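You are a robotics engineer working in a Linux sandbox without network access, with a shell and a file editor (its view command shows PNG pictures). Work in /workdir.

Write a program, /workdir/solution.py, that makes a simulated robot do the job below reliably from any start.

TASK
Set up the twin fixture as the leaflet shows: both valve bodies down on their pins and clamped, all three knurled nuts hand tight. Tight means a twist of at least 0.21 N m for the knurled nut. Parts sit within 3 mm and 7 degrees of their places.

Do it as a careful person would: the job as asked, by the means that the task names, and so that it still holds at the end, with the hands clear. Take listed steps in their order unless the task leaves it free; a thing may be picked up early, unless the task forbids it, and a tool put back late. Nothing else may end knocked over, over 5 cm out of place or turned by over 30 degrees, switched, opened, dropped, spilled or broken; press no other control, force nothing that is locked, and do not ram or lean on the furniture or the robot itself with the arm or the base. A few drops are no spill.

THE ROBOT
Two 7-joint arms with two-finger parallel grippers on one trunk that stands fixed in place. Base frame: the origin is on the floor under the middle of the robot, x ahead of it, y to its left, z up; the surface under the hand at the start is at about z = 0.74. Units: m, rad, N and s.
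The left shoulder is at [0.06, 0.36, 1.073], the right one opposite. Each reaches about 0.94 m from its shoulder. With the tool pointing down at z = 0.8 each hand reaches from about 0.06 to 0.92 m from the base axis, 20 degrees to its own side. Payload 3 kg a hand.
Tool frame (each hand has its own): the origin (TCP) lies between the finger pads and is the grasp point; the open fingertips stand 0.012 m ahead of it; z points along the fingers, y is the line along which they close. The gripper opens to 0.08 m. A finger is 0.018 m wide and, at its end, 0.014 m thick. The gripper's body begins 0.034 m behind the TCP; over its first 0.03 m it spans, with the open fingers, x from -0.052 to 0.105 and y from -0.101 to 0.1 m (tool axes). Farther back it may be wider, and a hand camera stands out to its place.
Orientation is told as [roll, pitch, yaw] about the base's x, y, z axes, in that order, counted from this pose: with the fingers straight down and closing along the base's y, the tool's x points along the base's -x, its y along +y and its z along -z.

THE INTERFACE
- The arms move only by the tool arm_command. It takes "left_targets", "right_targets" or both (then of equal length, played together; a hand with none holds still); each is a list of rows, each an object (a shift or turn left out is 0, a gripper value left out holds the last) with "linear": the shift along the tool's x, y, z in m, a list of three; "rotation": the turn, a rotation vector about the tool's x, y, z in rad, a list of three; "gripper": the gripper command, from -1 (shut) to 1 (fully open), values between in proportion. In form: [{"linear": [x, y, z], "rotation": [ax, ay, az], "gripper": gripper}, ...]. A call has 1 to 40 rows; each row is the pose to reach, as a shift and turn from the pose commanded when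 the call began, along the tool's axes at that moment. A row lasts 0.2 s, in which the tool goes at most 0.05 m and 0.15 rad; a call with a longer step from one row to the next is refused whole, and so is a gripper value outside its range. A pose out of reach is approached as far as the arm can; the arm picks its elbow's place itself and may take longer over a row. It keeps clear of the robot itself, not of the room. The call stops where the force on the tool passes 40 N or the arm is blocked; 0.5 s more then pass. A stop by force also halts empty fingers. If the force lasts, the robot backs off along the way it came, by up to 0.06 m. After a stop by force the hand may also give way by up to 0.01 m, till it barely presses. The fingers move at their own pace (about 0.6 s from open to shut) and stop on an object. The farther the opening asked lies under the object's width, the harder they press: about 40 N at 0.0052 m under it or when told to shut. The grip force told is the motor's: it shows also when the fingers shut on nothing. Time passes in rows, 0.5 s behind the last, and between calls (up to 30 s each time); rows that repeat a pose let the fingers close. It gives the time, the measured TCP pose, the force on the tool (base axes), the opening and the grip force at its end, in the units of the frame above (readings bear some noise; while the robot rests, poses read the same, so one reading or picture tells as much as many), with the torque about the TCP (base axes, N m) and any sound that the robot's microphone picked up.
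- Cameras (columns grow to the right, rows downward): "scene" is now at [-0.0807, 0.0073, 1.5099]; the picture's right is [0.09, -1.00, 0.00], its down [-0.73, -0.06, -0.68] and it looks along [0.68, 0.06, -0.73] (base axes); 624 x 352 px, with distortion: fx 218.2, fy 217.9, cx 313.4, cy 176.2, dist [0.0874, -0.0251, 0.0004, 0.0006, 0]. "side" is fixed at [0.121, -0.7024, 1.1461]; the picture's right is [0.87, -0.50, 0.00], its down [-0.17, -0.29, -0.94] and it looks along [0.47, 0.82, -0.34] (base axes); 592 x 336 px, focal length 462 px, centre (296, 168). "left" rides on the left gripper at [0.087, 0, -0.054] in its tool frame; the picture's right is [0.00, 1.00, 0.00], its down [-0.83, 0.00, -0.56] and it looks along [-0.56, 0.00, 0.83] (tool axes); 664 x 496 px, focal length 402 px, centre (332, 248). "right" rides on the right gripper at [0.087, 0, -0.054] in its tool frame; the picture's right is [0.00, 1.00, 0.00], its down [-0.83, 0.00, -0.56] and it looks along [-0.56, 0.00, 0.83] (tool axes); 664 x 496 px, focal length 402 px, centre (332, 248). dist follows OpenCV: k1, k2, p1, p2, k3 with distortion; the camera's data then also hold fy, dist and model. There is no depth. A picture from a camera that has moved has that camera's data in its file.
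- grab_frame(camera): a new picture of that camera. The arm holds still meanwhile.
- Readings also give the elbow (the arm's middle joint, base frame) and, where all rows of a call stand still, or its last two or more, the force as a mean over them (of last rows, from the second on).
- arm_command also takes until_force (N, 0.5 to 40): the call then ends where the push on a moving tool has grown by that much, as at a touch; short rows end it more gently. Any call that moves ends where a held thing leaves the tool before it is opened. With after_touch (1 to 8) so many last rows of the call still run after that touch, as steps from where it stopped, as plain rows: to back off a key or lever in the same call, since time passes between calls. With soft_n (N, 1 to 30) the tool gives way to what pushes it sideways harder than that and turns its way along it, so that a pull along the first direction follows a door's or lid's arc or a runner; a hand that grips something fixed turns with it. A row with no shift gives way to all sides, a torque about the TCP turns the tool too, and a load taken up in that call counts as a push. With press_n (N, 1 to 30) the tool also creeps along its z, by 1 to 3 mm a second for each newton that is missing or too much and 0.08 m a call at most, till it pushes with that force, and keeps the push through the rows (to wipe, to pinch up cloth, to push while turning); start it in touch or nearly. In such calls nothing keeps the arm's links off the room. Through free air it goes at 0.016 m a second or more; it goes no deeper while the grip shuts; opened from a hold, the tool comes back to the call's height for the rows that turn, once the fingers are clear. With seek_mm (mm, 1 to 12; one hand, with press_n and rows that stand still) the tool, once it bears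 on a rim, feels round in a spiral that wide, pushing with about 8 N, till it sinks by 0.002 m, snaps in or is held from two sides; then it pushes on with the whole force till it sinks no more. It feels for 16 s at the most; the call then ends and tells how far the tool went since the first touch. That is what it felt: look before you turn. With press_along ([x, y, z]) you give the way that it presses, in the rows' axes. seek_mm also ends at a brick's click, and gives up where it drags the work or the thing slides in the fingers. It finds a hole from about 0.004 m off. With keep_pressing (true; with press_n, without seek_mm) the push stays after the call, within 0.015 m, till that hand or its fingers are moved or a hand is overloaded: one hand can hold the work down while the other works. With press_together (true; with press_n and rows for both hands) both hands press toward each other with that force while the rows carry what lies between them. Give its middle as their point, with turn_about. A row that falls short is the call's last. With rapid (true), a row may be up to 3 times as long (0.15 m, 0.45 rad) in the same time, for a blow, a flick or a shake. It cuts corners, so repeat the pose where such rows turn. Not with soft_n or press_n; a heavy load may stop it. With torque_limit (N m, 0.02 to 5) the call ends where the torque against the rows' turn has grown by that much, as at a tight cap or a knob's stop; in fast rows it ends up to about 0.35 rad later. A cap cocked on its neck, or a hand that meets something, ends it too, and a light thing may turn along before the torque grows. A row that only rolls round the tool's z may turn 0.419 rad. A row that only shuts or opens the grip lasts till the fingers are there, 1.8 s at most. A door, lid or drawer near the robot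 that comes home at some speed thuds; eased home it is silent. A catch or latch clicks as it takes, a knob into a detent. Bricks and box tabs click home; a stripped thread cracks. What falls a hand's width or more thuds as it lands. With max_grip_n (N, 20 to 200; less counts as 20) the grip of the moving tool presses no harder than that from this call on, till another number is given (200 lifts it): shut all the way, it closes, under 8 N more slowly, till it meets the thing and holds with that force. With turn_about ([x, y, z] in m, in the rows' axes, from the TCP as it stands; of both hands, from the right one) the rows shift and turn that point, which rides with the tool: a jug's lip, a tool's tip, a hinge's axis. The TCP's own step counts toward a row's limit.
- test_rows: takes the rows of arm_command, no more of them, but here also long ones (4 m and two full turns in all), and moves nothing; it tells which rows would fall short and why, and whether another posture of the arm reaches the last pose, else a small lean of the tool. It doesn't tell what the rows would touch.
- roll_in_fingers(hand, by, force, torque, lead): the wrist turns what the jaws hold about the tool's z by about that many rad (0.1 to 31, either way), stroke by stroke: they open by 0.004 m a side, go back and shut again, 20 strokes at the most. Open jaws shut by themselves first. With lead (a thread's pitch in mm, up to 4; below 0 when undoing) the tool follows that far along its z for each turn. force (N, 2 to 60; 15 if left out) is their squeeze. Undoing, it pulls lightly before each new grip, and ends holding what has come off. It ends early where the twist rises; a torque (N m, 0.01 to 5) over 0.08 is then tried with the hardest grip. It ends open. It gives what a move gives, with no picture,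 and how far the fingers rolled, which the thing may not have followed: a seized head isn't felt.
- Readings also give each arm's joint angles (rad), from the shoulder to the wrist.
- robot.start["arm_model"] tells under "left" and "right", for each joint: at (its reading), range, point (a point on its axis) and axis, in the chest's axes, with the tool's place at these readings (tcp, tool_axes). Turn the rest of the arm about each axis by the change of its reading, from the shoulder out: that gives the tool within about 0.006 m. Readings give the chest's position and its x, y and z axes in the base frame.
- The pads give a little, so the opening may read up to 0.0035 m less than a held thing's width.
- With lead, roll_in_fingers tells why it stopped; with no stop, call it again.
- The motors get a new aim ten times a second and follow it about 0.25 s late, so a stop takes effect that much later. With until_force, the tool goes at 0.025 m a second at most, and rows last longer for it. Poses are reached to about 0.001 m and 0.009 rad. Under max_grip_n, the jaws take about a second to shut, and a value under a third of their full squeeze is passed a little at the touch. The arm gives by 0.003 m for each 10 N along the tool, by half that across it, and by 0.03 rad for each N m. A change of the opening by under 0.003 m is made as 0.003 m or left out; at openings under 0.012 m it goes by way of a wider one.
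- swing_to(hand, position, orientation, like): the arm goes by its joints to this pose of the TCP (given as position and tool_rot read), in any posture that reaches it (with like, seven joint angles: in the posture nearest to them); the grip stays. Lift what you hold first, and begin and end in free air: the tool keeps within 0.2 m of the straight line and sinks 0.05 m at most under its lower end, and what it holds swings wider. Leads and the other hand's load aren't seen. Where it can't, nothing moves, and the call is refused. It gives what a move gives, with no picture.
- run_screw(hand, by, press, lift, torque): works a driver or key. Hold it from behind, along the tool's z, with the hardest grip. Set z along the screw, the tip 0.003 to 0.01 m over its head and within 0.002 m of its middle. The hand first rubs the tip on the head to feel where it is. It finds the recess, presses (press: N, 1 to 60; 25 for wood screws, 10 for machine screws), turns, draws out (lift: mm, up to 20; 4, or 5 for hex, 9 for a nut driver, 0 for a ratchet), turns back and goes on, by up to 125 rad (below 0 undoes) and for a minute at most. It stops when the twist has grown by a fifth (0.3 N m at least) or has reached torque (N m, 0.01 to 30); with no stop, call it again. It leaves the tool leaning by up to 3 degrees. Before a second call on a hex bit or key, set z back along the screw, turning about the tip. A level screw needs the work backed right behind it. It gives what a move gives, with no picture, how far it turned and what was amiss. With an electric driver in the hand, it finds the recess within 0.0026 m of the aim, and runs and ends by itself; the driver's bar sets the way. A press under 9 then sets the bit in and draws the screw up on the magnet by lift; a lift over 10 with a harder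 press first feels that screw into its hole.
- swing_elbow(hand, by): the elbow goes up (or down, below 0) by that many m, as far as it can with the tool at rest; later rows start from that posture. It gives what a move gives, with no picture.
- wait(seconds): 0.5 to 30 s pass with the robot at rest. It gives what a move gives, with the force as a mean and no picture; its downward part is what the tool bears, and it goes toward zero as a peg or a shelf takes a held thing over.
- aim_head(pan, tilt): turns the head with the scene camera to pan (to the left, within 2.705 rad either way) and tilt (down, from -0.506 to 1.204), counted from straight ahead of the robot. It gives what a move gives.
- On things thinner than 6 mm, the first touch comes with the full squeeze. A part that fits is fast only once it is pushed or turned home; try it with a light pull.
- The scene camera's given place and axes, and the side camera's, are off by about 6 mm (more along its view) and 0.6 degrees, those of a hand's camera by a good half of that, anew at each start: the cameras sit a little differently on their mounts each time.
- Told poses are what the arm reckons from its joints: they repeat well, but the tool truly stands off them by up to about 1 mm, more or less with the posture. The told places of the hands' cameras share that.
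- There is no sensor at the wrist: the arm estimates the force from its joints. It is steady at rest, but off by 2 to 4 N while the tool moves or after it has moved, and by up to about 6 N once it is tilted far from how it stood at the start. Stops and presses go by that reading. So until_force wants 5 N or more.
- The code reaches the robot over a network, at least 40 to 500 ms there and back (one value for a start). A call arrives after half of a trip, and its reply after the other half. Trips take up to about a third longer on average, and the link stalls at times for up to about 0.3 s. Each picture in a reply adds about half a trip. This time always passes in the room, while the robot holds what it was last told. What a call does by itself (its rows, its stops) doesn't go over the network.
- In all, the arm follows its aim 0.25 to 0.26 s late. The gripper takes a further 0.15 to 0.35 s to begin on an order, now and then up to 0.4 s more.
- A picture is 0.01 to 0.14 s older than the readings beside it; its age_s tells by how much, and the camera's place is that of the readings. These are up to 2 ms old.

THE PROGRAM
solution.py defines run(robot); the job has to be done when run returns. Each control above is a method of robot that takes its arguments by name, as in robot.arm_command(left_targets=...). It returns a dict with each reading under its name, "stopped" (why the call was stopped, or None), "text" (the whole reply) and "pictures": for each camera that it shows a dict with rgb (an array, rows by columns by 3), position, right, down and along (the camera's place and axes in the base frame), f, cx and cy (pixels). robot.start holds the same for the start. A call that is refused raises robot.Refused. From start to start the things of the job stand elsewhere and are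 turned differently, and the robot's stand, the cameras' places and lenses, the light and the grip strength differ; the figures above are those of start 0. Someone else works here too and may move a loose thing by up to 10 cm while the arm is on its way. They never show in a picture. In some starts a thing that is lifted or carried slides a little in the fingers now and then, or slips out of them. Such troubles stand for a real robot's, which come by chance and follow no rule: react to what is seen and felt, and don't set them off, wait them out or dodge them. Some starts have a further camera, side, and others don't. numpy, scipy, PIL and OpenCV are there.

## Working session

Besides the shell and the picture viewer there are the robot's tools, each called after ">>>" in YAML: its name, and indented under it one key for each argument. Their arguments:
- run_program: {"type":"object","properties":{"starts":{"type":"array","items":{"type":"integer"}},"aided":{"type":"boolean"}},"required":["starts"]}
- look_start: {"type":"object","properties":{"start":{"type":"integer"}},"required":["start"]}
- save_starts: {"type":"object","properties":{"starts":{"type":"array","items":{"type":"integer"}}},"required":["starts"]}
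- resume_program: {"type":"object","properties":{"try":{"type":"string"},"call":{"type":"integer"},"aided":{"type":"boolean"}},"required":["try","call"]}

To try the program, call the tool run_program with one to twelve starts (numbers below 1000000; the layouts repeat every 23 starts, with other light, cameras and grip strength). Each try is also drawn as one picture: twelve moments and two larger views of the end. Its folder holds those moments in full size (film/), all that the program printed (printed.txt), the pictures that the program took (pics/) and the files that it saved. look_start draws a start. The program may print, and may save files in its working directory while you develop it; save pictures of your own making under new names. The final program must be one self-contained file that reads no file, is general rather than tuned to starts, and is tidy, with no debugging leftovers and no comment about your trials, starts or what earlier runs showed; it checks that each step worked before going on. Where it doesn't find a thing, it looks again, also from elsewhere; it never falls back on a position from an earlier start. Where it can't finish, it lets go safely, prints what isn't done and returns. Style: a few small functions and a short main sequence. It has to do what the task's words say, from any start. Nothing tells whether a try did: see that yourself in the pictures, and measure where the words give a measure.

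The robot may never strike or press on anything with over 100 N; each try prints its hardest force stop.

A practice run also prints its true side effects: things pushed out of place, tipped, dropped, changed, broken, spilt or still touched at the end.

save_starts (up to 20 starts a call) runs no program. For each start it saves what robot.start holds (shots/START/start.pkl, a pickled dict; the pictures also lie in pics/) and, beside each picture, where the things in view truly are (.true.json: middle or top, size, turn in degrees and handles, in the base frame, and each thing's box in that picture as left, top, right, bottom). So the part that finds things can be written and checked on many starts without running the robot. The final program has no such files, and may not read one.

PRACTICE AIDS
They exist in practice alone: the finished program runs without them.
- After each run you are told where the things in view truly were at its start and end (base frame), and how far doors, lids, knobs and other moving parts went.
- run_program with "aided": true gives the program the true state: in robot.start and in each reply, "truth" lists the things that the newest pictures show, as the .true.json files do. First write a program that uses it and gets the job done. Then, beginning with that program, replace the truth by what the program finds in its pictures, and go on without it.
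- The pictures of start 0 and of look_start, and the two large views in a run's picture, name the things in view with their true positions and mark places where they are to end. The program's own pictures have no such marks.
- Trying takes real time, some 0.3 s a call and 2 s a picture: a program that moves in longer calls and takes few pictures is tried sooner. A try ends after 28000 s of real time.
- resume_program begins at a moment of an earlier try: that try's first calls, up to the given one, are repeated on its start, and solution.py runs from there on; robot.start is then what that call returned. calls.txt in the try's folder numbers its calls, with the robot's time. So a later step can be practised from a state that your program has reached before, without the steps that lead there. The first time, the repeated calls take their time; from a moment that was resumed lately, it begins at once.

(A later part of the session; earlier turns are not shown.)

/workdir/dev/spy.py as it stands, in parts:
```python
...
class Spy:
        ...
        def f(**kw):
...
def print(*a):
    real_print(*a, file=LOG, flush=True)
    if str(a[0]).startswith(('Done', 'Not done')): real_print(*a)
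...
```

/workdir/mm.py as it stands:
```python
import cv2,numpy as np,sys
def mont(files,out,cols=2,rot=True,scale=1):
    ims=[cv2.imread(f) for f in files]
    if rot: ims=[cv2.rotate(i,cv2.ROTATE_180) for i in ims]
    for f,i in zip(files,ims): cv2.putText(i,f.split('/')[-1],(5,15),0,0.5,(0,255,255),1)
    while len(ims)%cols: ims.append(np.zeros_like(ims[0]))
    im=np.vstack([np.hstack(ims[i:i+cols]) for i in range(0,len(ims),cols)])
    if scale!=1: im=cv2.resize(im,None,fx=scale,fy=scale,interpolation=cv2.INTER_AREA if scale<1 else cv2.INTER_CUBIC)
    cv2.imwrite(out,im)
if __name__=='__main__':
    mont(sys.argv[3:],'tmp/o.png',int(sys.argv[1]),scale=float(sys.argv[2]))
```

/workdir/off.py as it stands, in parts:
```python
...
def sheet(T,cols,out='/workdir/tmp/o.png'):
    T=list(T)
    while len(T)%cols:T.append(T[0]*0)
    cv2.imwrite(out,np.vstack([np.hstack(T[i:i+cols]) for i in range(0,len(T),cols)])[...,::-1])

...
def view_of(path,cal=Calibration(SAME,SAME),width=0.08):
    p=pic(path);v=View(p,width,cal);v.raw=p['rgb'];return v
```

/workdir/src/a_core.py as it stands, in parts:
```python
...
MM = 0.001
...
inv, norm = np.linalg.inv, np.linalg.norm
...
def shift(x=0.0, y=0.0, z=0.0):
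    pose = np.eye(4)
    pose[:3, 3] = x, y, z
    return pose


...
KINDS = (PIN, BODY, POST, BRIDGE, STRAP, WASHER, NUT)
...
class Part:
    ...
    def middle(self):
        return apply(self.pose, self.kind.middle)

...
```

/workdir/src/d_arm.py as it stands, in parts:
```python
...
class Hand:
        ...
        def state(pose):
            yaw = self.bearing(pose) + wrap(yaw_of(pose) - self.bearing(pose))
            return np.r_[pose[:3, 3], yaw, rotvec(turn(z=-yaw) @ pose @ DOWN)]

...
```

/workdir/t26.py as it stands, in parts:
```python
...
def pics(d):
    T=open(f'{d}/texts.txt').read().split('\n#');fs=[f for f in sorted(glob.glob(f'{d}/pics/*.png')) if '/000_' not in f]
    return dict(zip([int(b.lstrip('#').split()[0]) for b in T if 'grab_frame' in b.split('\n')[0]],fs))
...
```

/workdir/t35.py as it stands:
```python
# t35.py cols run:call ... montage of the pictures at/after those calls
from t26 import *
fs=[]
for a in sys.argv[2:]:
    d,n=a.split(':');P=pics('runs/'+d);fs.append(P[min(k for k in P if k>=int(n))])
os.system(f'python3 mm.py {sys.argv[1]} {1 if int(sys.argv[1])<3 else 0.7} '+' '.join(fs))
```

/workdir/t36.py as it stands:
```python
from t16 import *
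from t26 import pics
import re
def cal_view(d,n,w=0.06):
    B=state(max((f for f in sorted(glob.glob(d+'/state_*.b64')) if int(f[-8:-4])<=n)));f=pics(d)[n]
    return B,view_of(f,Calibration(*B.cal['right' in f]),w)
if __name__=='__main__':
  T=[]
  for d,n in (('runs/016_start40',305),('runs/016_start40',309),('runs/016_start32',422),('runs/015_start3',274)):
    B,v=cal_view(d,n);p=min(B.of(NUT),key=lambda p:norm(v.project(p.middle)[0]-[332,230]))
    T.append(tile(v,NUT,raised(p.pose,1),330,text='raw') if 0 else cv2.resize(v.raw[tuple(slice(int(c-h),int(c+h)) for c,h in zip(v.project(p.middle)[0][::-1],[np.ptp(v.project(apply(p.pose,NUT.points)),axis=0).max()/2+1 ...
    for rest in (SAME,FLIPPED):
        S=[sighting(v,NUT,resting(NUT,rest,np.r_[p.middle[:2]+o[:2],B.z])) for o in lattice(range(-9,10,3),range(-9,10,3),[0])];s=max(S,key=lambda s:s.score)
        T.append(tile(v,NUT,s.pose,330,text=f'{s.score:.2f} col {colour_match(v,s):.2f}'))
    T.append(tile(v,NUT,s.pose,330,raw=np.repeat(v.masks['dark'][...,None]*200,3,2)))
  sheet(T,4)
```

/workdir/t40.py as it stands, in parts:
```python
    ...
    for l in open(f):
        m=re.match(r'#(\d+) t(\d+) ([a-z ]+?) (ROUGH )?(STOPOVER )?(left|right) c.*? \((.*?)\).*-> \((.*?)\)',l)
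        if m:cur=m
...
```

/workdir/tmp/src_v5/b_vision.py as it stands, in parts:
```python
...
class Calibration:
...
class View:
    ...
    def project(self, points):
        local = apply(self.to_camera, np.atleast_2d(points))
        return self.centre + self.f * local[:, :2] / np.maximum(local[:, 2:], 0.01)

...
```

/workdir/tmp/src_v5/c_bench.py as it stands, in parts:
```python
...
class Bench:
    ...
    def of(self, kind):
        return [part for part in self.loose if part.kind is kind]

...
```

```bash
cd /workdir; grep -h "unwind" runs/017_*/log.txt | cut -c1-150 | head -30; cat > t41.py <<'E'
# stress runs: each drop, with the search result and the outcome
import re,sys
for d in sys.argv[1:]:
    print('==',d);cur='';n=0;L=open(d+'/log.txt').read().splitlines()
    for l in L:
        m=re.match(r'#(\d+) t(\d+) ([a-z ]+?) (ROUGH )?(STOPOVER )?(left|right) c',l)
        if m:cur=m[3][:9]
        if 'DROPPED' in l:print(' ',l.split()[0],cur,re.sub(' +',' ',l[l.index('['):]),end=' ');n=1
        elif n and '   search' in l:print('->',l.split('->')[1].split()[0]);n=0
        elif re.match(r'[a-z ]+: ',l) and 'on purpose' not in l and 'Not done' not in l:print('       ',l[:70])
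E
python3 t41.py runs/017_* | uniq -c | sed 's/^ *1 //' | cut -c1-90
```

```text
#212 t592    unwind True [ 1.8  0.7 -2.5  2.6  0.4  1.2 -1. ] [-0.5 -0.6 -0.1  2.6 -0.1  1.1 -0.6] 6s 0.001
#361 t968    unwind True [-1.7 -1.   0.9  2.5  0.7  1.4 -1.3] [-0.3 -0.6 -0.4  2.6 -0.2  1.1 -0.5] 3s 0.002
#435 t1165    unwind True [ 1.8  0.7 -2.5  2.6  0.4  1.2 -1. ] [-0.2 -0.6 -0.4  2.6 -0.2  1.1 -0.4] 5s 0.000
#192 t540    unwind True [-2.6  1.1  2.2  2.5 -0.8  1.5  0. ] [-0.2 -0.6 -0.4  2.6 -0.2  1.1 -0.4] 6s 0.002
#263 t605    unwind True [-1.4 -0.8  0.7  2.6  0.5  1.2 -1.1] [-0.3 -0.6 -0.4  2.6 -0.2  1.1 -0.5] 3s 0.005
#122 t326    unwind True [ 1.6  0.8 -2.4  2.6  0.6  1.3 -1.2] [-0.2 -0.6 -0.4  2.6 -0.2  1.1 -0.5] 5s 0.001
#228 t608    unwind True [-1.5 -0.8  0.7  2.6  0.5  1.3 -1.1] [-0.  -0.7 -0.6  2.6 -0.4  1.2 -0.3] 3s 0.001
== runs/017_start0
  #152 bridge cl [ 12.3 -37.9 86.5] -> False
      3         install: the arm fell short
== runs/017_start11
  #132 heel post [ 17.7 -99.6 107. ] -> False
  #173 heel post [-72.3 143. 54.2] -> False
        heel post: it is not where it was seen
  #234 bridge cl [-96.5 15.2 34. ] -> False
  #263 strap cla [ -24.4 -152. 82. ] -> False
== runs/017_start12
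  #119 heel post [ 16.1 -129.2 80. ] -> False
  #149 heel post [ 61.4 175.6 50.3] -> False
  #179 bridge cl [-40. 0.1 80. ] -> False
  #234 strap cla [ -9.7 -119.1 82. ] -> False
     11         strap clamp: it is not where it was seen
== runs/017_start14
  #93 valve bod [-40. -50.6 52. ] -> False
== runs/017_start16
  #201 washer [ 16.8 -152.4 66. ] -> False
  #230 washer [-53.3 -0.2 68.3] -> False
  #263 washer [-71.4 81.5 53.4] -> False
  #293 knurled n [ 11.8 -183.1 72. ] -> False
  #325 knurled n [-40. -0.1 86. ] -> False
        knurled nut: the grip missed
== runs/017_start18
        locating pin: it is not where it was seen
  #172 bridge cl [-26.7 0. 86.5] -> False
  #239 strap cla [ -0. -111. 82.] -> False
        strap clamp: it is not where it was seen
  #314 strap cla [-47.8 111.1 58.8] -> False
      7         strap clamp: the grip missed
  #456 washer [ -0. -104. 80.] -> False
  #515 washer [-13.3 0. 80. ] -> False
     15         washer: it is not where it was seen
== runs/017_start20
  #68 locating  [-66.7 27.9 49. ] -> False
  #97 locating  [-40.4 71.5 49. ] -> False
        locating pin: stopped in row 8 (right hand): the held thing left the t
        locating pin: the arm fell short
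        locating pin: stopped in row 6 (right hand): the held thing left the t
  #213 valve bod [-26.7 -50.6 52. ] -> False
== runs/017_start21
        locating pin: stopped in row 7 (right hand): the held thing left the t
        strap clamp: it is not where it was seen
  #226 washer [ 39.1 -179.4 62.2] -> False
  #255 washer [ 3.8 -6.5 80. ] -> False
     15         washer: it is not where it was seen
== runs/017_start22
        locating pin: stopped in row 7 (right hand): the held thing left the t
  #201 washer [ 6.9 -129.7 80. ] -> False
  #230 washer [-66.7 -0.1 55. ] -> False
== runs/017_start3
        locating pin: the grip missed
  #233 washer [ 35.6 -178.7 66. ] -> False
  #262 washer [ 30.7 -74.6 70.6] -> False
  #300 washer [ 8.3 65.5 80.4] -> False
     15         washer: it is not where it was seen
== runs/017_start5
        locating pin: the grip missed
  #144 heel post [ 0. -134. 51.] -> False
        heel post: it is not where it was seen
  #206 heel post [-13.8 138.8 66.2] -> False
  #249 bridge cl [-78.6 -9.3 42.1] -> False
  #279 strap cla [ 0. -111. 82.] -> False
        strap clamp: the grip missed
  #323 strap cla [-85.3 95.7 29. ] -> False
  #354 washer [ 10.7 -127.9 80. ] -> False
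  #383 washer [ 36.5 -51.3 66. ] -> False
        washer: it is not where it was seen
  #429 washer [23.4 25.9 80.7] -> False
     13         washer: it is not where it was seen
== runs/017_start8
  #70 locating  [42.5 54.9 49. ] -> False
        locating pin: it is not where it was seen
  #145 locating  [-25.4 41.6 59. ] -> False
     11         locating pin: it is not where it was seen
```

```bash
cd /workdir; show(){ awk -v n=$2 'function num(s){sub(/^#/,"",s);return s+0} /^#/{on=(num($1)>=n)} on' runs/017_start$1/log.txt | head -$3 | sed 's/array//g; s/  */ /g' | cut -c1-${4:-230}; echo ----; }; show 0 152 14; show 8 145 8; show 22 230 16; show 16 325 12
```

```text
#152 t343 DROPPED at [ 12.3 -37.9 86.5]
bridge clamp: dropped on purpose
#160 t357 seated False [ 0.4 -0.3 -0. ] 0.12 
#160 t357 seated False [ 0.1 -0.4 0. ] 0.14 
#160 t357 seated False [ 0.5 -0.7 -0. ] 0.1 
#160 t357 search -> False [(([751. , 66.3, 748.9]), 0.85, -1)] TRUE [([0.75, 0.067, 0.748], 180)]
#166 t392 seated False [0.2 0.7 0. ] 0.12 
#166 t392 seated False [-1.2 -0.7 -0. ] 0.14 
#166 t392 seated False [-0.1 -0.9 -0. ] 0.08 
#166 t392 search -> False [(([751. , 65.8, 748.9]), 0.85, -1)] TRUE [([0.75, 0.067, 0.748], 180)]
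#172 t421 seated False [0. 0.1 0. ] 0.1 
#172 t421 seated False [-0.2 -0.8 -0. ] 0.1 
#172 t421 seated False [-0.2 -1.4 -0. ] 0.1 
#172 t421 search -> False [(([751.2, 66. , 748.9]), 0.85, -1)] TRUE [([0.75, 0.067, 0.748], 180)]
----
#145 t469 DROPPED at [-25.4 41.6 59. ]
locating pin: dropped on purpose
#153 t486 seated False [0. 0. 0.] 0.0 
#153 t486 seated False [0. 0. 0.] 0.0 
#153 t486 seated False [0. 0. 0.] 0.0 
#153 t486 search -> False [(([553.3, 76.9, 766.1]), 0.94, 1)] TRUE [([0.59, 0.078, 0.765], 0), ([0.59, 0.022, 0.765], 0), ([0.59, -0.022, 0.765], 0), ([0.552, 0.076, 0.777], 180)]
#154 t486 locating pin right c1.4 w8 (0.553,0.077,0.046) y90 p-0 st0.577 w0.1 -> (0.590,0.122,0.046) y90 p-0 st0.634 w0.0
locating pin: it is not where it was seen
----
#230 t528 DROPPED at [-66.7 -0.1 55. ]
washer: dropped on purpose
#238 t542 seated False [-1.3 0.1 -0. ] 0.17 
#238 t542 seated False [-1.8 -0.5 -0. ] 0.28 
#238 t542 seated False [-0.3 -0. 0. ] 0.16 
#238 t542 search -> False [(([ 601.1, -184.9, 741.5]), 0.85, 1), (([507.7, -7.6, 741.5]), 0.95, 1)] TRUE [([0.509, -0.008, 0.742], 0), ([0.59, -0.105, 0.804], 0), ([0.603, -0.185, 0.742], 180)]
#239 t542 washer right c2.5 w23 (0.504,-0.008,0.012) y0 p-0 st0.492 w-1.5 -> (0.589,-0.005,0.079) y90 p-0 st0.551 w0.2
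#241 t549 located [-0.5 0.3 0. ] 0.0deg sc 0.78 loose 5 true [(([ 1.7, -0.7, 0.5]), 11.0, 0)]
#246 t562 in hand [0. 1. 0.2] [ 0. -0.9 0. ] sc 0.86 w 21.5 true [(([1.3, 0. , 1. ]), 101.0, 0)]
#247 t565 feel False [-0.1 -0.4 -3.1] F [-2.5, 1.5, 0.9]
#250 t568 seated True [-0.1 -0.2 0. ] 0.65 true [(([ 0.9, -0.4, 0.5]), 102.0, 0)]
#251 t568 knurled nut STOPOVER right c2.9 w30 (0.594,-0.209,0.017) y103 p-5 st0.479 w0.7 -> (0.428,-0.360,0.017) y45 p-5 st0.291 w0.0
#253 t582 located [-0.6 -0.9 0. ] 0.0deg sc 0.67 loose 4 true [(([1.9, 0.7, 0.6]), -105.0, 0)]
#258 t593 in hand [ 0.2 0.2 -0.2] [-0.1 0.2 0. ] sc 0.81 w 29.4 true [(([ 2.6, -0.5, 0.8]), -163.0, 0)]
#259 t595 feel True [-0.1 -1.4 -0.3] F [-1.1, 0.1, 0.9]
#263 t605 unwind True [-1.4 -0.8 0.7 2.6 0.5 1.2 -1.1] [-0.3 -0.6 -0.4 2.6 -0.2 1.1 -0.5] 3s 0.005
----
#325 t869 DROPPED at [-40. -0.1 86. ]
knurled nut: dropped on purpose
#333 t883 seated False [ 1. -0.2 0. ] 0.16 
#333 t883 seated False [-0.7 0.5 -0. ] 0.2 
#333 t883 seated False [-0.3 1. -0. ] 0.18 
#333 t883 search -> False [(([ 847.8, -114.1, 749.2]), 0.79, 1), (([570.4, -65.7, 749.2]), 0.56, -1)] TRUE [([0.849, -0.112, 0.749], 0), ([0.572, -0.066, 0.749], 180), ([0.74, -0.154, 0.816], 0)]
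#334 t883 knurled nut STOPOVER right c6.1 w30 (0.846,-0.114,0.018) y167 p20 st0.695 w1.8 -> (0.659,-0.370,0.018) y45 p20 st0.574 w0.0
#336 t891 located [0.4 0.7 0. ] 0.0deg sc 0.58 loose 2 true [(([ 0.8, 1.4, -0.2]), 6.0, 0)]
knurled nut: the grip missed
#347 t914 seated False [ 0.1 1. -0. ] 0.19 
#347 t914 seated False [-1.5 0.2 -0. ] 0.22 
#347 t914 seated False [0.7 1.2 0.1] 0.18 
----
```

```bash
cd /workdir; show(){ awk -v n=$2 'function num(s){sub(/^#/,"",s);return s+0} /^#/{on=(num($1)>=n)} on' runs/017_start$1/log.txt | grep -v "seated False" | head -$3 | sed 's/array//g; s/  */ /g' | cut -c1-${4:-200}; echo ----; }; show 0 178 12; show 22 263 4; show 16 347 12; show 12 242 5; show 18 523 4; python3 t35.py 3 017_start8:156 017_start12:245 017_start18:526 017_start0:156 017_start16:339 017_start22:236
```

```text
#178 t455 search -> False [(([751.4, 66.2, 748.9]), 0.84, -1)] TRUE [([0.75, 0.067, 0.748], 180)]
#184 t488 search -> False [(([751. , 65.8, 748.9]), 0.85, -1)] TRUE [([0.75, 0.067, 0.748], 180)]
#190 t519 search -> False [(([751.2, 66. , 748.9]), 0.85, -1)] TRUE [([0.75, 0.067, 0.748], 180)]
install: the arm fell short
#197 t553 search -> False [(([751. , 66. , 748.9]), 0.84, -1)] TRUE [([0.75, 0.067, 0.748], 180)]
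#203 t584 search -> False [(([751.1, 66. , 748.9]), 0.85, -1)] TRUE [([0.75, 0.067, 0.748], 180)]
install: the arm fell short
#210 t619 search -> False [(([750.9, 65.9, 748.9]), 0.85, -1)] TRUE [([0.75, 0.067, 0.748], 180)]
#216 t652 search -> False [(([751.2, 65.8, 748.9]), 0.85, -1)] TRUE [([0.75, 0.067, 0.748], 180)]
install: the arm fell short
#223 t685 search -> False [(([751.4, 66.3, 748.9]), 0.85, -1)] TRUE [([0.75, 0.067, 0.748], 180)]
#229 t717 search -> False [(([751.2, 66.1, 748.9]), 0.85, -1)] TRUE [([0.75, 0.067, 0.748], 180)]
----
#263 t605 unwind True [-1.4 -0.8 0.7 2.6 0.5 1.2 -1.1] [-0.3 -0.6 -0.4 2.6 -0.2 1.1 -0.5] 3s 0.005
#269 t624 search -> False [(([ 600.9, -185.2, 741.5]), 0.9, 1)] TRUE [([0.59, -0.001, 0.804], 0), ([0.59, -0.105, 0.804], 0), ([0.603, -0.185, 0.742], 180)]
#275 t644 search -> False [(([ 601.1, -185.2, 741.5]), 0.89, 1)] TRUE [([0.59, -0.001, 0.804], 0), ([0.59, -0.105, 0.804], 0), ([0.603, -0.185, 0.742], 180)]
#281 t664 search -> False [(([ 601.1, -185.3, 741.5]), 0.93, 1)] TRUE [([0.59, -0.001, 0.804], 0), ([0.59, -0.105, 0.804], 0), ([0.603, -0.185, 0.742], 180)]
----
#347 t914 search -> False [(([570.4, -65.7, 749.2]), 0.56, -1), (([859.5, -31.9, 749.2]), 0.78, 1)] TRUE [([0.86, -0.031, 0.749], 0), ([0.572, -0.066, 0.749], 180), ([0.74, -0.154, 0.816], 0)]
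#348 t914 knurled nut STOPOVER right c10.7 w30 (0.856,-0.033,0.021) y-164 p25 st0.713 w2.2 -> (0.580,-0.248,0.021) y60 p25 st0.520 w0.0
#350 t937 located [-0.6 -0.1 0. ] 0.0deg sc 0.58 loose 2 true [(([ 1.1, 1.1, -0.2]), 5.0, 0)]
#356 t954 in hand [0.2 0.5 0. ] [ 0.1 -0.1 0. ] sc 0.58 w 28.5 true [(([ 0.4, -0.6, 1.3]), -132.0, 1)]
#357 t957 feel False [ 0.4 -0. -1.2] F [-0.8, -2.2, 5.7]
#361 t968 unwind True [-1.7 -1. 0.9 2.5 0.7 1.4 -1.3] [-0.3 -0.6 -0.4 2.6 -0.2 1.1 -0.5] 3s 0.002
#362 t968 knurled nut right c0.0 w30 (0.579,-0.251,0.018) y60 p-0 st0.455 w0.1 -> (0.739,-0.052,0.093) y75 p-0 st0.659 w0.1
#364 t974 located [-0.4 -0.6 0. ] 0.0deg sc 0.77 loose 2 true [(([ 0.7, 0.7, -0.2]), -132.0, 0)]
#369 t986 in hand [ 0. 0.5 -0. ] [-0.1 0.3 -0. ] sc 0.82 w 28.9 true [(([0.7, 1.4, 0.6]), -117.0, 0)]
#370 t989 feel False [ 0.6 -0.4 -1. ] F [-0.1, -2.1, 5.7]
#371 t1054 roll [739.7 -50. 829.3] 18.675 7 None
#372 t1119 roll [739.8 -49.6 826.3] 15.533 6 None
----
#242 t676 search -> False [(([ 491.9, -201.6, 746.2]), 0.92, 1), (([518. , -80.1, 766.7]), 0.96, 1)] TRUE [([0.49, -0.201, 0.746], 0), ([0.517, -0.08, 0.766], 0)]
#244 t686 strap clamp right c0.8 w26 (0.492,-0.202,0.014) y7 p-0 st0.388 w-1.0 -> (0.541,-0.061,0.064) y90 p-0 st0.482 w0.2
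#246 t692 located [-1.1 0.8 0. ] 0.4deg sc 0.85 loose 8 true [(([-0.8, -0.1, -0.2]), 7.0, 0)]
#251 t707 in hand [-0. -0.9 -0.5] [-0. 0. -0.] sc 0.63 w 25.8 true [(([-0.3, 0.5, 0.2]), 90.0, 0)]
#252 t713 feel False [ 1.5 0. -0.1] F [-1.6, -1.2, 5.0]
----
#547 t1415 search -> False [(([608.5, 0.3, 763.1]), 0.3, 1), (([ 692.5, -374.4, 763.1]), 0.3, 1), (([ 672. , -318. , 763.1]), 0.3, 1), (([ 651.5, -261.6, 763.1]), 0.3, 1)] TRUE [([0.609, 0.0, 0.762], 
#548 t1415 washer right c0.0 w23 (0.672,-0.318,0.031) y65 p-0 st0.534 w0.3 -> (0.640,0.000,0.078) y90 p-0 st0.596 w0.2
washer: it is not where it was seen
#552 t1433 search -> False [(([608.5, 0.3, 763.1]), 0.3, 1), (([ 692.5, -374.4, 763.1]), 0.3, 1), (([ 651.5, -261.6, 763.1]), 0.3, 1)] TRUE [([0.609, 0.0, 0.762], 0)]
----
```

View /workdir/tmp/o.png

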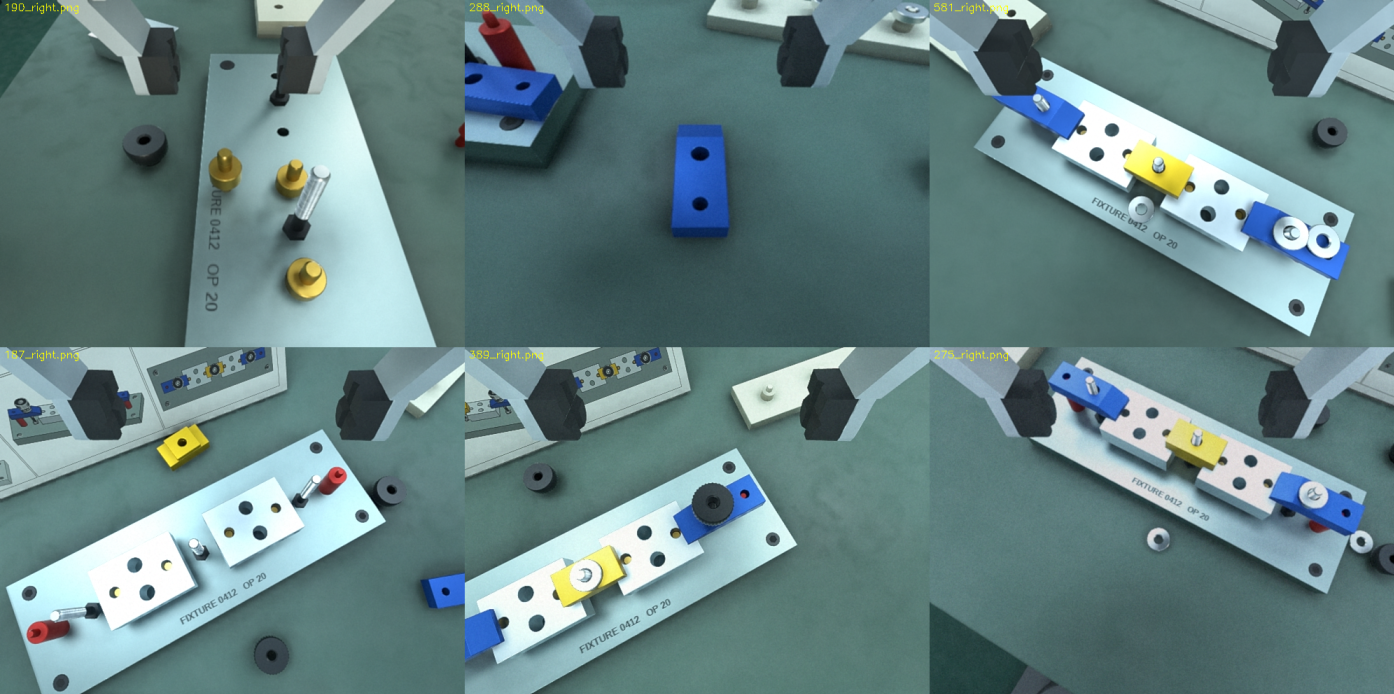

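```bash
cd /workdir; cat t16.py t17.py; show(){ awk -v n=$2 'function num(s){sub(/^#/,"",s);return s+0} /^#/{on=(num($1)>=n)} on' runs/017_start$1/log.txt | grep -v "seated False" | head -$3 | sed 's/array//g; s/  */ /g' | cut -c1-${4:-200}; echo ----; }; show 12 256 6; show 16 385 9 170;  show 18 247 14 170; ls runs/017_start22/state* runs/017_start0/state* | tail -3
```

```text
from t14 import *
import zlib,base64
def state(path):
    d=pickle.loads(zlib.decompress(base64.b64decode(open(path).read())));B=Bench.__new__(Bench);B.__dict__=d
    B.loose=[Part(KINDS[k],p,sc) for k,p,sc in B.loose];B.placed=[Part(KINDS[k],p,sc) for k,p,sc in B.placed];return B
def draw(B,out='tmp/o.png'):
    m=B.heights().tight;im=cv2.applyColorMap(np.clip(np.sqrt(np.clip(m-B.z,0,1))*700,0,255).astype(np.uint8),cv2.COLORMAP_JET)[::-1,::-1]
    cv2.imwrite(out,im)
if __name__=='__main__':
    B=state(sys.argv[1]);draw(B)
    print([(p.kind.name[:4],(p.middle*1e3).round(),round(p.score,2)) for p in B.loose])
    kind=STEPS[len(B.placed)][0];H=[Hand(R,'left'),Hand(R,'right')]
    for p in B.of(kind):
        maps=B.heights(without=p);tools,widths,costs=holds(kind)
        for h in H:
            P=(p.pose@variants(kind)@tools[:,None]);W=np.broadcast_to(widths[:,None],P.shape[:2]).ravel();P=P.reshape(-1,4,4)
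            ok=np.isfinite(h.strain(P));print(h.name,ok.sum())
            f,r=h.room(P[ok],np.minimum(W[ok]+PLAY,OPEN),maps.tight,maps)
            o=np.argsort(-np.minimum(f,r))[:12]
            for i in o:
                Q=P[ok][i];w=np.stack(h.wrist(Q),-2)
                print(desc(h,Q),f'w{W[ok][i]*1e3:.0f} fingers {f[i]*1e3:.1f} hand {gaps(Q,HAND,maps.roomy)*1e3:.1f} wrist',(w[:,2]-WRIST_RADIUS-maps.wide[cells(w)])*1e3)
from t16 import *
B=state(sys.argv[1]);H=[Hand(R,'left'),Hand(R,'right')]
kind,y,z,yaw=STEPS[len(B.placed)];seat=Part(kind,B.fixture@shift(0,y*MM,z*MM)@turn(z=yaw));goal=Part(kind,raised(seat.pose,LET_GO.get(kind,0)))
for i in range(4):
    t0=time.time();m=next_move(B,H,B.of(kind),goal)
    print(f'{m.part.kind.name[:6]} {"" if m.goal is goal else "STOP"} {m.hand.name[0]} c{m.cost:.1f} w{m.width*1e3:.0f}',desc(m.hand,m.take),'->',desc(m.hand,m.give),f'{time.time()-t0:.1f}s')
    B.loose.remove(m.part)
    if m.goal is goal:break
    B.loose.append(m.goal)
#257 t738 strap clamp ROUGH STOPOVER left c56.7 w72 (0.508,-0.086,0.035) y-150 p-0 st0.551 w-1.0 -> (0.491,-0.196,0.014) y-150 p-0 st0.626 w-0.9
strap clamp: it is not where it was seen
#267 t765 search -> False [(([518.1, -80.3, 766.7]), 0.83, 1)] TRUE [([0.541, -0.061, 0.796], 0), ([0.517, -0.08, 0.766], 0)]
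#269 t786 strap clamp ROUGH STOPOVER right c59.4 w72 (0.508,-0.086,0.035) y-150 p-0 st0.446 w2.3 -> (0.411,-0.157,0.014) y-150 p-0 st0.336 w2.4
strap clamp: it is not where it was seen
#279 t816 search -> False [(([518.3, -80.3, 766.7]), 0.78, 1)] TRUE [([0.541, -0.061, 0.796], 0), ([0.517, -0.08, 0.766], 0)]
----
#385 t1189 in hand [ 0.2 -0.1 -0.1] [-0. -0.6 -0. ] sc 0.52 w 28.5 true [(([ 1.4, 1.6, -0.2]), -108.0, 180)]
#386 t1192 feel True [1.2 0.1 1.1] F [0.3, 1.2, 1.4]
#389 t1195 knurled nut STOPOVER left c106.8 w30 (0.620,0.069,0.013) y-30 p-0 st0.555 w0.7 -> (0.620,0.069,0.013) y-30 p-0 st0.555 w0.7
#391 t1213 located [-0.1 -0.6 0. ] 0.0deg sc 0.52 loose 1 
#396 t1221 in hand [ 0.4 -0.3 0.4] [ 0. -0.2 -0. ] sc 0.51 w 28.5 true [(([-0.1, 2.9, 0. ]), -107.0, 180)]
#397 t1224 feel True [0.3 0.9 0.1] F [0.7, 0.8, 2.1]
#400 t1226 knurled nut STOPOVER left c106.8 w30 (0.620,0.069,0.013) y-30 p-0 st0.555 w0.7 -> (0.620,0.069,0.013) y-30 p-0 st0.555 w0.7
#402 t1243 located [-0.5 0.5 0. ] 0.0deg sc 0.54 loose 1 true [(([ 0.9, 1.7, -0.2]), -107.0, 180)]
#407 t1251 in hand [ 0.8 -0.5 0.3] [ 0.1 -0.2 0. ] sc 0.50 w 28.5 true [(([-0.4, 2.8, 0.7]), -107.0, 180)]
----
#247 t650 search -> False [(([ 548.7, -333.8, 746.3]), 0.78, 1), (([547. , -97.5, 746.3]), 0.87, -1)] TRUE [([0.549, -0.334, 0.746], 0), ([0.547, -0.098, 0.746], 180)]
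#248 t650 strap clamp right c0.5 w26 (0.549,-0.334,0.014) y-26 p-0 st0.417 w-1.3 -> (0.640,-0.111,0.064) y90 p-0 st0.547 w0.4
#250 t658 located [-0.1 0.5 0. ] 0.0deg sc 0.88 loose 8 true [(([ 0.4, -0.7, -0.3]), -26.0, 0)]
#255 t673 in hand [ 0. 0.3 -0.3] [-0. 0.2 0. ] sc 0.74 w 25.7 true [(([ 0.4, -0.1, 0.5]), 90.0, 0)]
#256 t678 feel True [ 0.1 -1. -0.3] F [-2.5, -1.4, 1.6]
#259 t681 seated True [ 0.6 -0.5 -0.2] 0.84 true [(([ 0.2, -1.2, -0.3]), 90.0, 0)]
#260 t681 strap clamp ROUGH STOPOVER right c42.7 w42 (0.547,-0.097,0.014) y30 p-0 st0.478 w-0.8 -> (0.480,-0.160,0.014) y30 p-0 st0.393 w-0.7
#262 t696 located [0.1 0.1 0. ] 0.2deg sc 0.81 loose 7 true [(([-0.1, -0.6, -0.3]), -136.0, 180)]
#267 t709 feel True [-1.2 -0.1 -0.1] F [-1.1, -1.8, -0.4]
#270 t712 strap clamp STOPOVER right c113.8 w70 (0.473,-0.153,0.017) y134 p45 st0.387 w1.1 -> (0.584,0.120,0.042) y0 p-45 st0.559 w-1.5
strap clamp: it is not where it was seen
#280 t742 search -> False [(([ 477.9, -160.9, 746.3]), 0.86, -1)] TRUE [([0.64, -0.112, 0.796], 0), ([0.479, -0.161, 0.746], 180)]
#282 t756 strap clamp STOPOVER left c117.3 w70 (0.475,-0.156,0.020) y-60 p-25 st0.522 w0.6 -> (0.582,0.050,0.039) y-180 p65 st0.451 w-1.8
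#284 t763 located [ 0.5 -0.2 0. ] 0.1deg sc 0.79 loose 7 true [(([ 0.6, 0.1, -0.3]), -150.0, 180)]
----
runs/017_start22/state_0335.b64
runs/017_start22/state_0341.b64
runs/017_start22/state_0347.b64
```

```bash
cd /workdir; grep -h -A1 "left the tool" runs/01[456]_*/log.txt runs/014_*/printed.txt 2>/dev/null | grep -c STOP; grep -h "search ->" runs/01[56]_*/log.txt | grep -o "TRUE.*" | grep -o "\], [0-9]*)" | sort | uniq -c; show(){ awk -v n=$2 'function num(s){sub(/^#/,"",s);return s+0} /^#/{on=(num($1)>=n)} on' runs/017_start$1/log.txt | grep -v "seated False" | head -$3 | sed 's/array//g; s/  */ /g' | cut -c1-${4:-200}; echo ----; }; show 18 290 24 170; python3 t16.py runs/017_start22/state_0347.b64 2>&1 | cut -c1-200 | head -20
```

```text
41
    175 ], 0)
      1 ], 26)
     23 ], 90)
#290 t784 in hand [ 0.2 0. -0.2] [ 0. 0.8 -0. ] sc 0.76 w 69.8 true [(([ 0.7, -0.6, 0.3]), 90.0, 90)]
#291 t787 feel True [ 1.3 -0. -0. ] F [-0.8, 0.4, -1.9]
#294 t790 strap clamp STOPOVER left c25.6 w70 (0.594,0.050,0.043) y0 p-0 st0.536 w1.3 -> (0.598,-0.120,0.043) y-180 p-0 st0.638 w-1.6
#296 t805 located [0.5 0.2 0. ] 0.3deg sc 0.62 loose 7 true [(([ 0. , -0.4, -0.1]), 90.0, 90)]
#302 t828 in hand [0. 0. 0.] [0. 0. 0.] sc 0.24 w 69.8 true [(([0.2, 0.3, 0. ]), -90.0, 90)]
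#303 t831 feel False [ 0.7 -0.8 0.1] F [-1.2, -0.3, 4.9]
#306 t834 strap clamp left c17.1 w70 (0.586,-0.120,0.039) y-180 p65 st0.557 w-1.6 -> (0.645,0.111,0.066) y-180 p-25 st0.638 w-2.0
#308 t843 located [ 0.5 -0.6 0. ] 0.0deg sc 0.77 loose 7 true [(([-0.3, -0.6, -0.1]), -90.0, 90)]
#314 t860 DROPPED at [-47.8 111.1 58.8]
strap clamp: dropped on purpose
#322 t878 search -> False [(([561. , 110.1, 746.3]), 0.98, 1)] TRUE [([0.64, -0.112, 0.796], 0), ([0.561, 0.11, 0.746], 0)]
#323 t878 strap clamp left c5.4 w70 (0.561,0.110,0.017) y0 p-0 st0.484 w1.3 -> (0.639,0.111,0.067) y0 p-0 st0.546 w1.2
#325 t889 located [-0.2 0.3 0. ] 0.0deg sc 0.96 loose 7 true [(([ 0.2, -0.4, -0.3]), -90.0, 0)]
#328 t895 STOP [564.1 108.4 764.8] 0.0322 stopped in row 1 (left hand): the force on the tool passed its limit at 40 N (the readings are from after the stop); the command
strap clamp: the grip missed
#336 t908 search -> False [(([562.4, 106.6, 746.3]), 0.94, 1)] TRUE [([0.64, -0.112, 0.796], 0), ([0.562, 0.106, 0.746], 0)]
#338 t919 strap clamp right c5.7 w70 (0.562,0.107,0.017) y-1 p-0 st0.607 w-1.6 -> (0.639,0.111,0.067) y0 p-0 st0.661 w-1.5
#340 t926 located [-1.2 -0.3 0. ] 0.2deg sc 0.95 loose 7 true [(([ 0.8, -0.3, -0.3]), -91.0, 0)]
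strap clamp: the grip missed
#351 t947 search -> False [(([562.7, 88.2, 746.3]), 0.94, 1)] TRUE [([0.64, -0.112, 0.796], 0), ([0.564, 0.088, 0.746], 0)]
#353 t959 strap clamp left c5.7 w70 (0.560,0.088,0.017) y-3 p-10 st0.468 w1.2 -> (0.637,0.111,0.067) y0 p-10 st0.514 w1.2
#355 t965 located [0.4 0.3 0. ] 0.0deg sc 0.92 loose 7 true [(([ 0.9, -0.5, -0.3]), -93.0, 0)]
#358 t971 STOP [562.7 88.1 765.4] 0.0195 stopped in row 1 (left hand): the force on the tool passed its limit at 40 N (the readings are from after the stop); the commande
strap clamp: the grip missed
----
[('knur', array([ 711., -192.,  748.]), np.float64(0.78)), ('knur', array([705., -90., 748.]), np.float64(0.73)), ('knur', array([ 428., -360.,  748.]), 1.0), ('wash', array([ 602., -185.,  741.]), 0.
left 1825
(0.601,-0.187,0.012) yaw -105 pitch  10 st 0.709 w -0.3 w23 fingers -0.7 hand -5.3 wrist [129.5  129.81]
(0.600,-0.191,0.012) yaw -105 pitch  10 st 0.711 w -0.3 w23 fingers -0.7 hand -5.3 wrist [129.5  129.87]
(0.601,-0.187,0.011) yaw -105 pitch  10 st 0.709 w -0.3 w23 fingers -1.1 hand -5.7 wrist [129.1  129.41]
(0.602,-0.183,0.011) yaw  -90 pitch  10 st 0.713 w -0.0 w23 fingers -1.1 hand -5.7 wrist [129.1   85.68]
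(0.601,-0.186,0.010) yaw -105 pitch  10 st 0.709 w -0.3 w23 fingers -3.0 hand -7.5 wrist [127.23 127.55]
(0.601,-0.186,0.009) yaw -105 pitch  10 st 0.709 w -0.3 w23 fingers -3.4 hand -7.9 wrist [126.83 127.15]
(0.601,-0.186,0.012) yaw  -90 pitch   5 st 0.702 w -0.0 w23 fingers 0.0 hand -12.0 wrist [131.97  82.9 ]
(0.601,-0.186,0.012) yaw -105 pitch   5 st 0.699 w -0.3 w23 fingers 0.0 hand -12.0 wrist [131.97  85.98]
(0.604,-0.189,0.012) yaw  -60 pitch   5 st 0.711 w 0.5 w23 fingers -0.5 hand -12.0 wrist [131.97  75.39]
(0.600,-0.190,0.012) yaw -105 pitch   5 st 0.701 w -0.3 w23 fingers 0.0 hand -12.0 wrist [131.97  86.  ]
(0.601,-0.190,0.012) yaw  -90 pitch   5 st 0.705 w -0.0 w23 fingers 0.0 hand -12.0 wrist [131.97  82.92]
(0.602,-0.186,0.012) yaw  -75 pitch   5 st 0.705 w 0.3 w23 fingers 0.0 hand -12.0 wrist [131.97  74.66]
right 3160
(0.602,-0.187,0.012) yaw  105 pitch -10 st 0.494 w 0.7 w23 fingers -0.7 hand 0.1 wrist [121.   142.16]
(0.601,-0.187,0.012) yaw   90 pitch -10 st 0.486 w 0.5 w23 fingers -0.7 hand 0.1 wrist [129.5  138.21]
(0.603,-0.191,0.012) yaw  -75 pitch  10 st 0.494 w -2.4 w23 fingers -0.7 hand 1.4 wrist [121.   142.26]
(0.604,-0.190,0.011) yaw  120 pitch -10 st 0.504 w 1.0 w23 fingers -1.1 hand -0.3 wrist [120.6  145.66]
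(0.602,-0.187,0.011) yaw  105 pitch -10 st 0.494 w 0.7 w23 fingers -1.1 hand -0.3 wrist [120.6  141.76]
```

```bash
cd /workdir; cat > t42.py <<'E'
# drop cases: (dir, kind, bench, 3 views, truth of the dropped part)
from t36 import *
def cases(dirs):
    C=[]
    for d in dirs:
        P=pics(d);TR=dict(eval(l) for l in open(d+'/truths.txt')) if os.path.exists(d+'/truths.txt') else {}
        for l in open(d+'/log.txt'):
            m=re.match(r'#(\d+) t(\d+) ([a-z ]+?) (ROUGH )?(STOPOVER )?(left|right) c.*? \((.*?)\)',l)
            if m:cur=m
            if 'DROPPED' in l:
                n=int(l.split()[0][1:]);ks=[k for k in sorted(P) if k>n][:3];kind=next(k for k in KINDS if k.name==cur[3])
                C.append((d,n,KINDS.index(kind),[P[k] for k in ks],np.array(eval(cur[7])),[t for k in ks for t in TR.get(k,[]) if kind.name in t['name']]))
    return C
def setup(c):
    d,n,k,fs,at,T=c;kind=KINDS[k];B=state(max(f for f in sorted(glob.glob(d+'/state_*.b64')) if int(f[-8:-4])<=n))
    B.loose.remove(min(B.of(kind),key=lambda p:norm(p.middle[:2]-at[:2])))
    V=[view_of(f,Calibration(*B.cal['right' in f])) for f in fs]
    T=[t for t in T if all(norm(np.array(t['centre'])-p.middle)>8*MM for p in B.loose+B.placed if p.kind is kind)]
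    return kind,B,V,(T[0] if T else None)
if __name__=='__main__':
    T=[]
    for c in cases(sorted(glob.glob('runs/017_*'))):
        kind,B,V,t=setup(c)
        if t is None:print(c[0][9:],c[1],kind.name,'no truth');continue
        p=(inv(B.fixture)@shift(*t['centre']))[:3,3]*1e3;print(c[0][9:],c[1],kind.name,p.round(),'tilt',t.get('tilt'))
        if p[2]>-5 or t.get('tilt') not in (0,90,180):
            v=V[1];u=v.project(np.array(t['centre']))[0];M=np.array([[-1.5,0,110+1.5*u[0]],[0,-1.5,110+1.5*u[1]]]);im=cv2.warpAffine(v.raw,M,(220,220),flags=cv2.INTER_CUBIC)
            cv2.putText(im,f'{c[0][14:]}:{c[1]}',(3,14),0,0.5,(255,0,255),1);T.append(im)
    sheet(T,6)
E
python3 t42.py
```

```text
start0 152 bridge clamp [109. -32. -12.] tilt 180
start11 132 heel post [147. -70. -12.] tilt 90
start11 173 heel post [-82. 138. -12.] tilt 90
start11 234 bridge clamp [-118.   19.  -12.] tilt 0
start11 263 strap clamp [  -9. -188.   -2.] tilt 20
start12 119 heel post [  23. -128.   24.] tilt 0
start12 149 heel post [ 91. 193.   4.] tilt 0
start12 179 bridge clamp [-83.  16.  -7.] tilt 90
start12 234 strap clamp [ -24. -130.    6.] tilt 0
start14 93 valve body [-75. -50.   1.] tilt 28
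start16 201 washer [  24. -226.  -18.] tilt 180
start16 230 washer [-78.   4. -18.] tilt 180
start16 263 washer [-72.  80. -18.] tilt 180
start16 293 knurled nut [  17. -205.  -11.] tilt 0
start16 325 knurled nut [-167.  -15.  -11.] tilt 180
start18 172 bridge clamp [-122.   -1.  -12.] tilt 180
start18 239 strap clamp [-93. -98. -14.] tilt 180
start18 314 strap clamp [-78. 110. -14.] tilt 0
start18 456 washer [   6. -126.   44.] tilt 0
start18 515 washer [-31.  -0.   2.] tilt 0
start20 68 locating pin [-80.  43.  -3.] tilt 0
start20 97 locating pin [-93.  32. -11.] tilt 90
start20 213 valve body [-68. -50.   4.] tilt 36
start21 226 washer [  42. -187.  -19.] tilt 0
start21 255 washer [ 11. -19.  43.] tilt 0
start22 201 washer [  14. -184.  -17.] tilt 180
start22 230 washer [-80.  -8. -17.] tilt 0
start3 233 washer [  45. -192.  -18.] tilt 0
start3 262 washer [ 41. -98.   2.] tilt 0
start3 300 washer [15. 41. 32.] tilt 0
start5 144 heel post [ -16. -136.    7.] tilt 90
start5 206 heel post [  7. 118.   7.] tilt 90
start5 249 bridge clamp [-92. -11. -13.] tilt 0
start5 279 strap clamp [-101. -154.  -15.] tilt 0
start5 323 strap clamp [-91.  91. -15.] tilt 0
start5 354 washer [  21. -153.    1.] tilt 0
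start5 383 washer [ 53. -76.   1.] tilt 0
start5 429 washer [29.  4. 11.] tilt 90
start8 70 locating pin [102.  64. -12.] tilt 90
start8 145 locating pin [-38.  26.  16.] tilt 180
```

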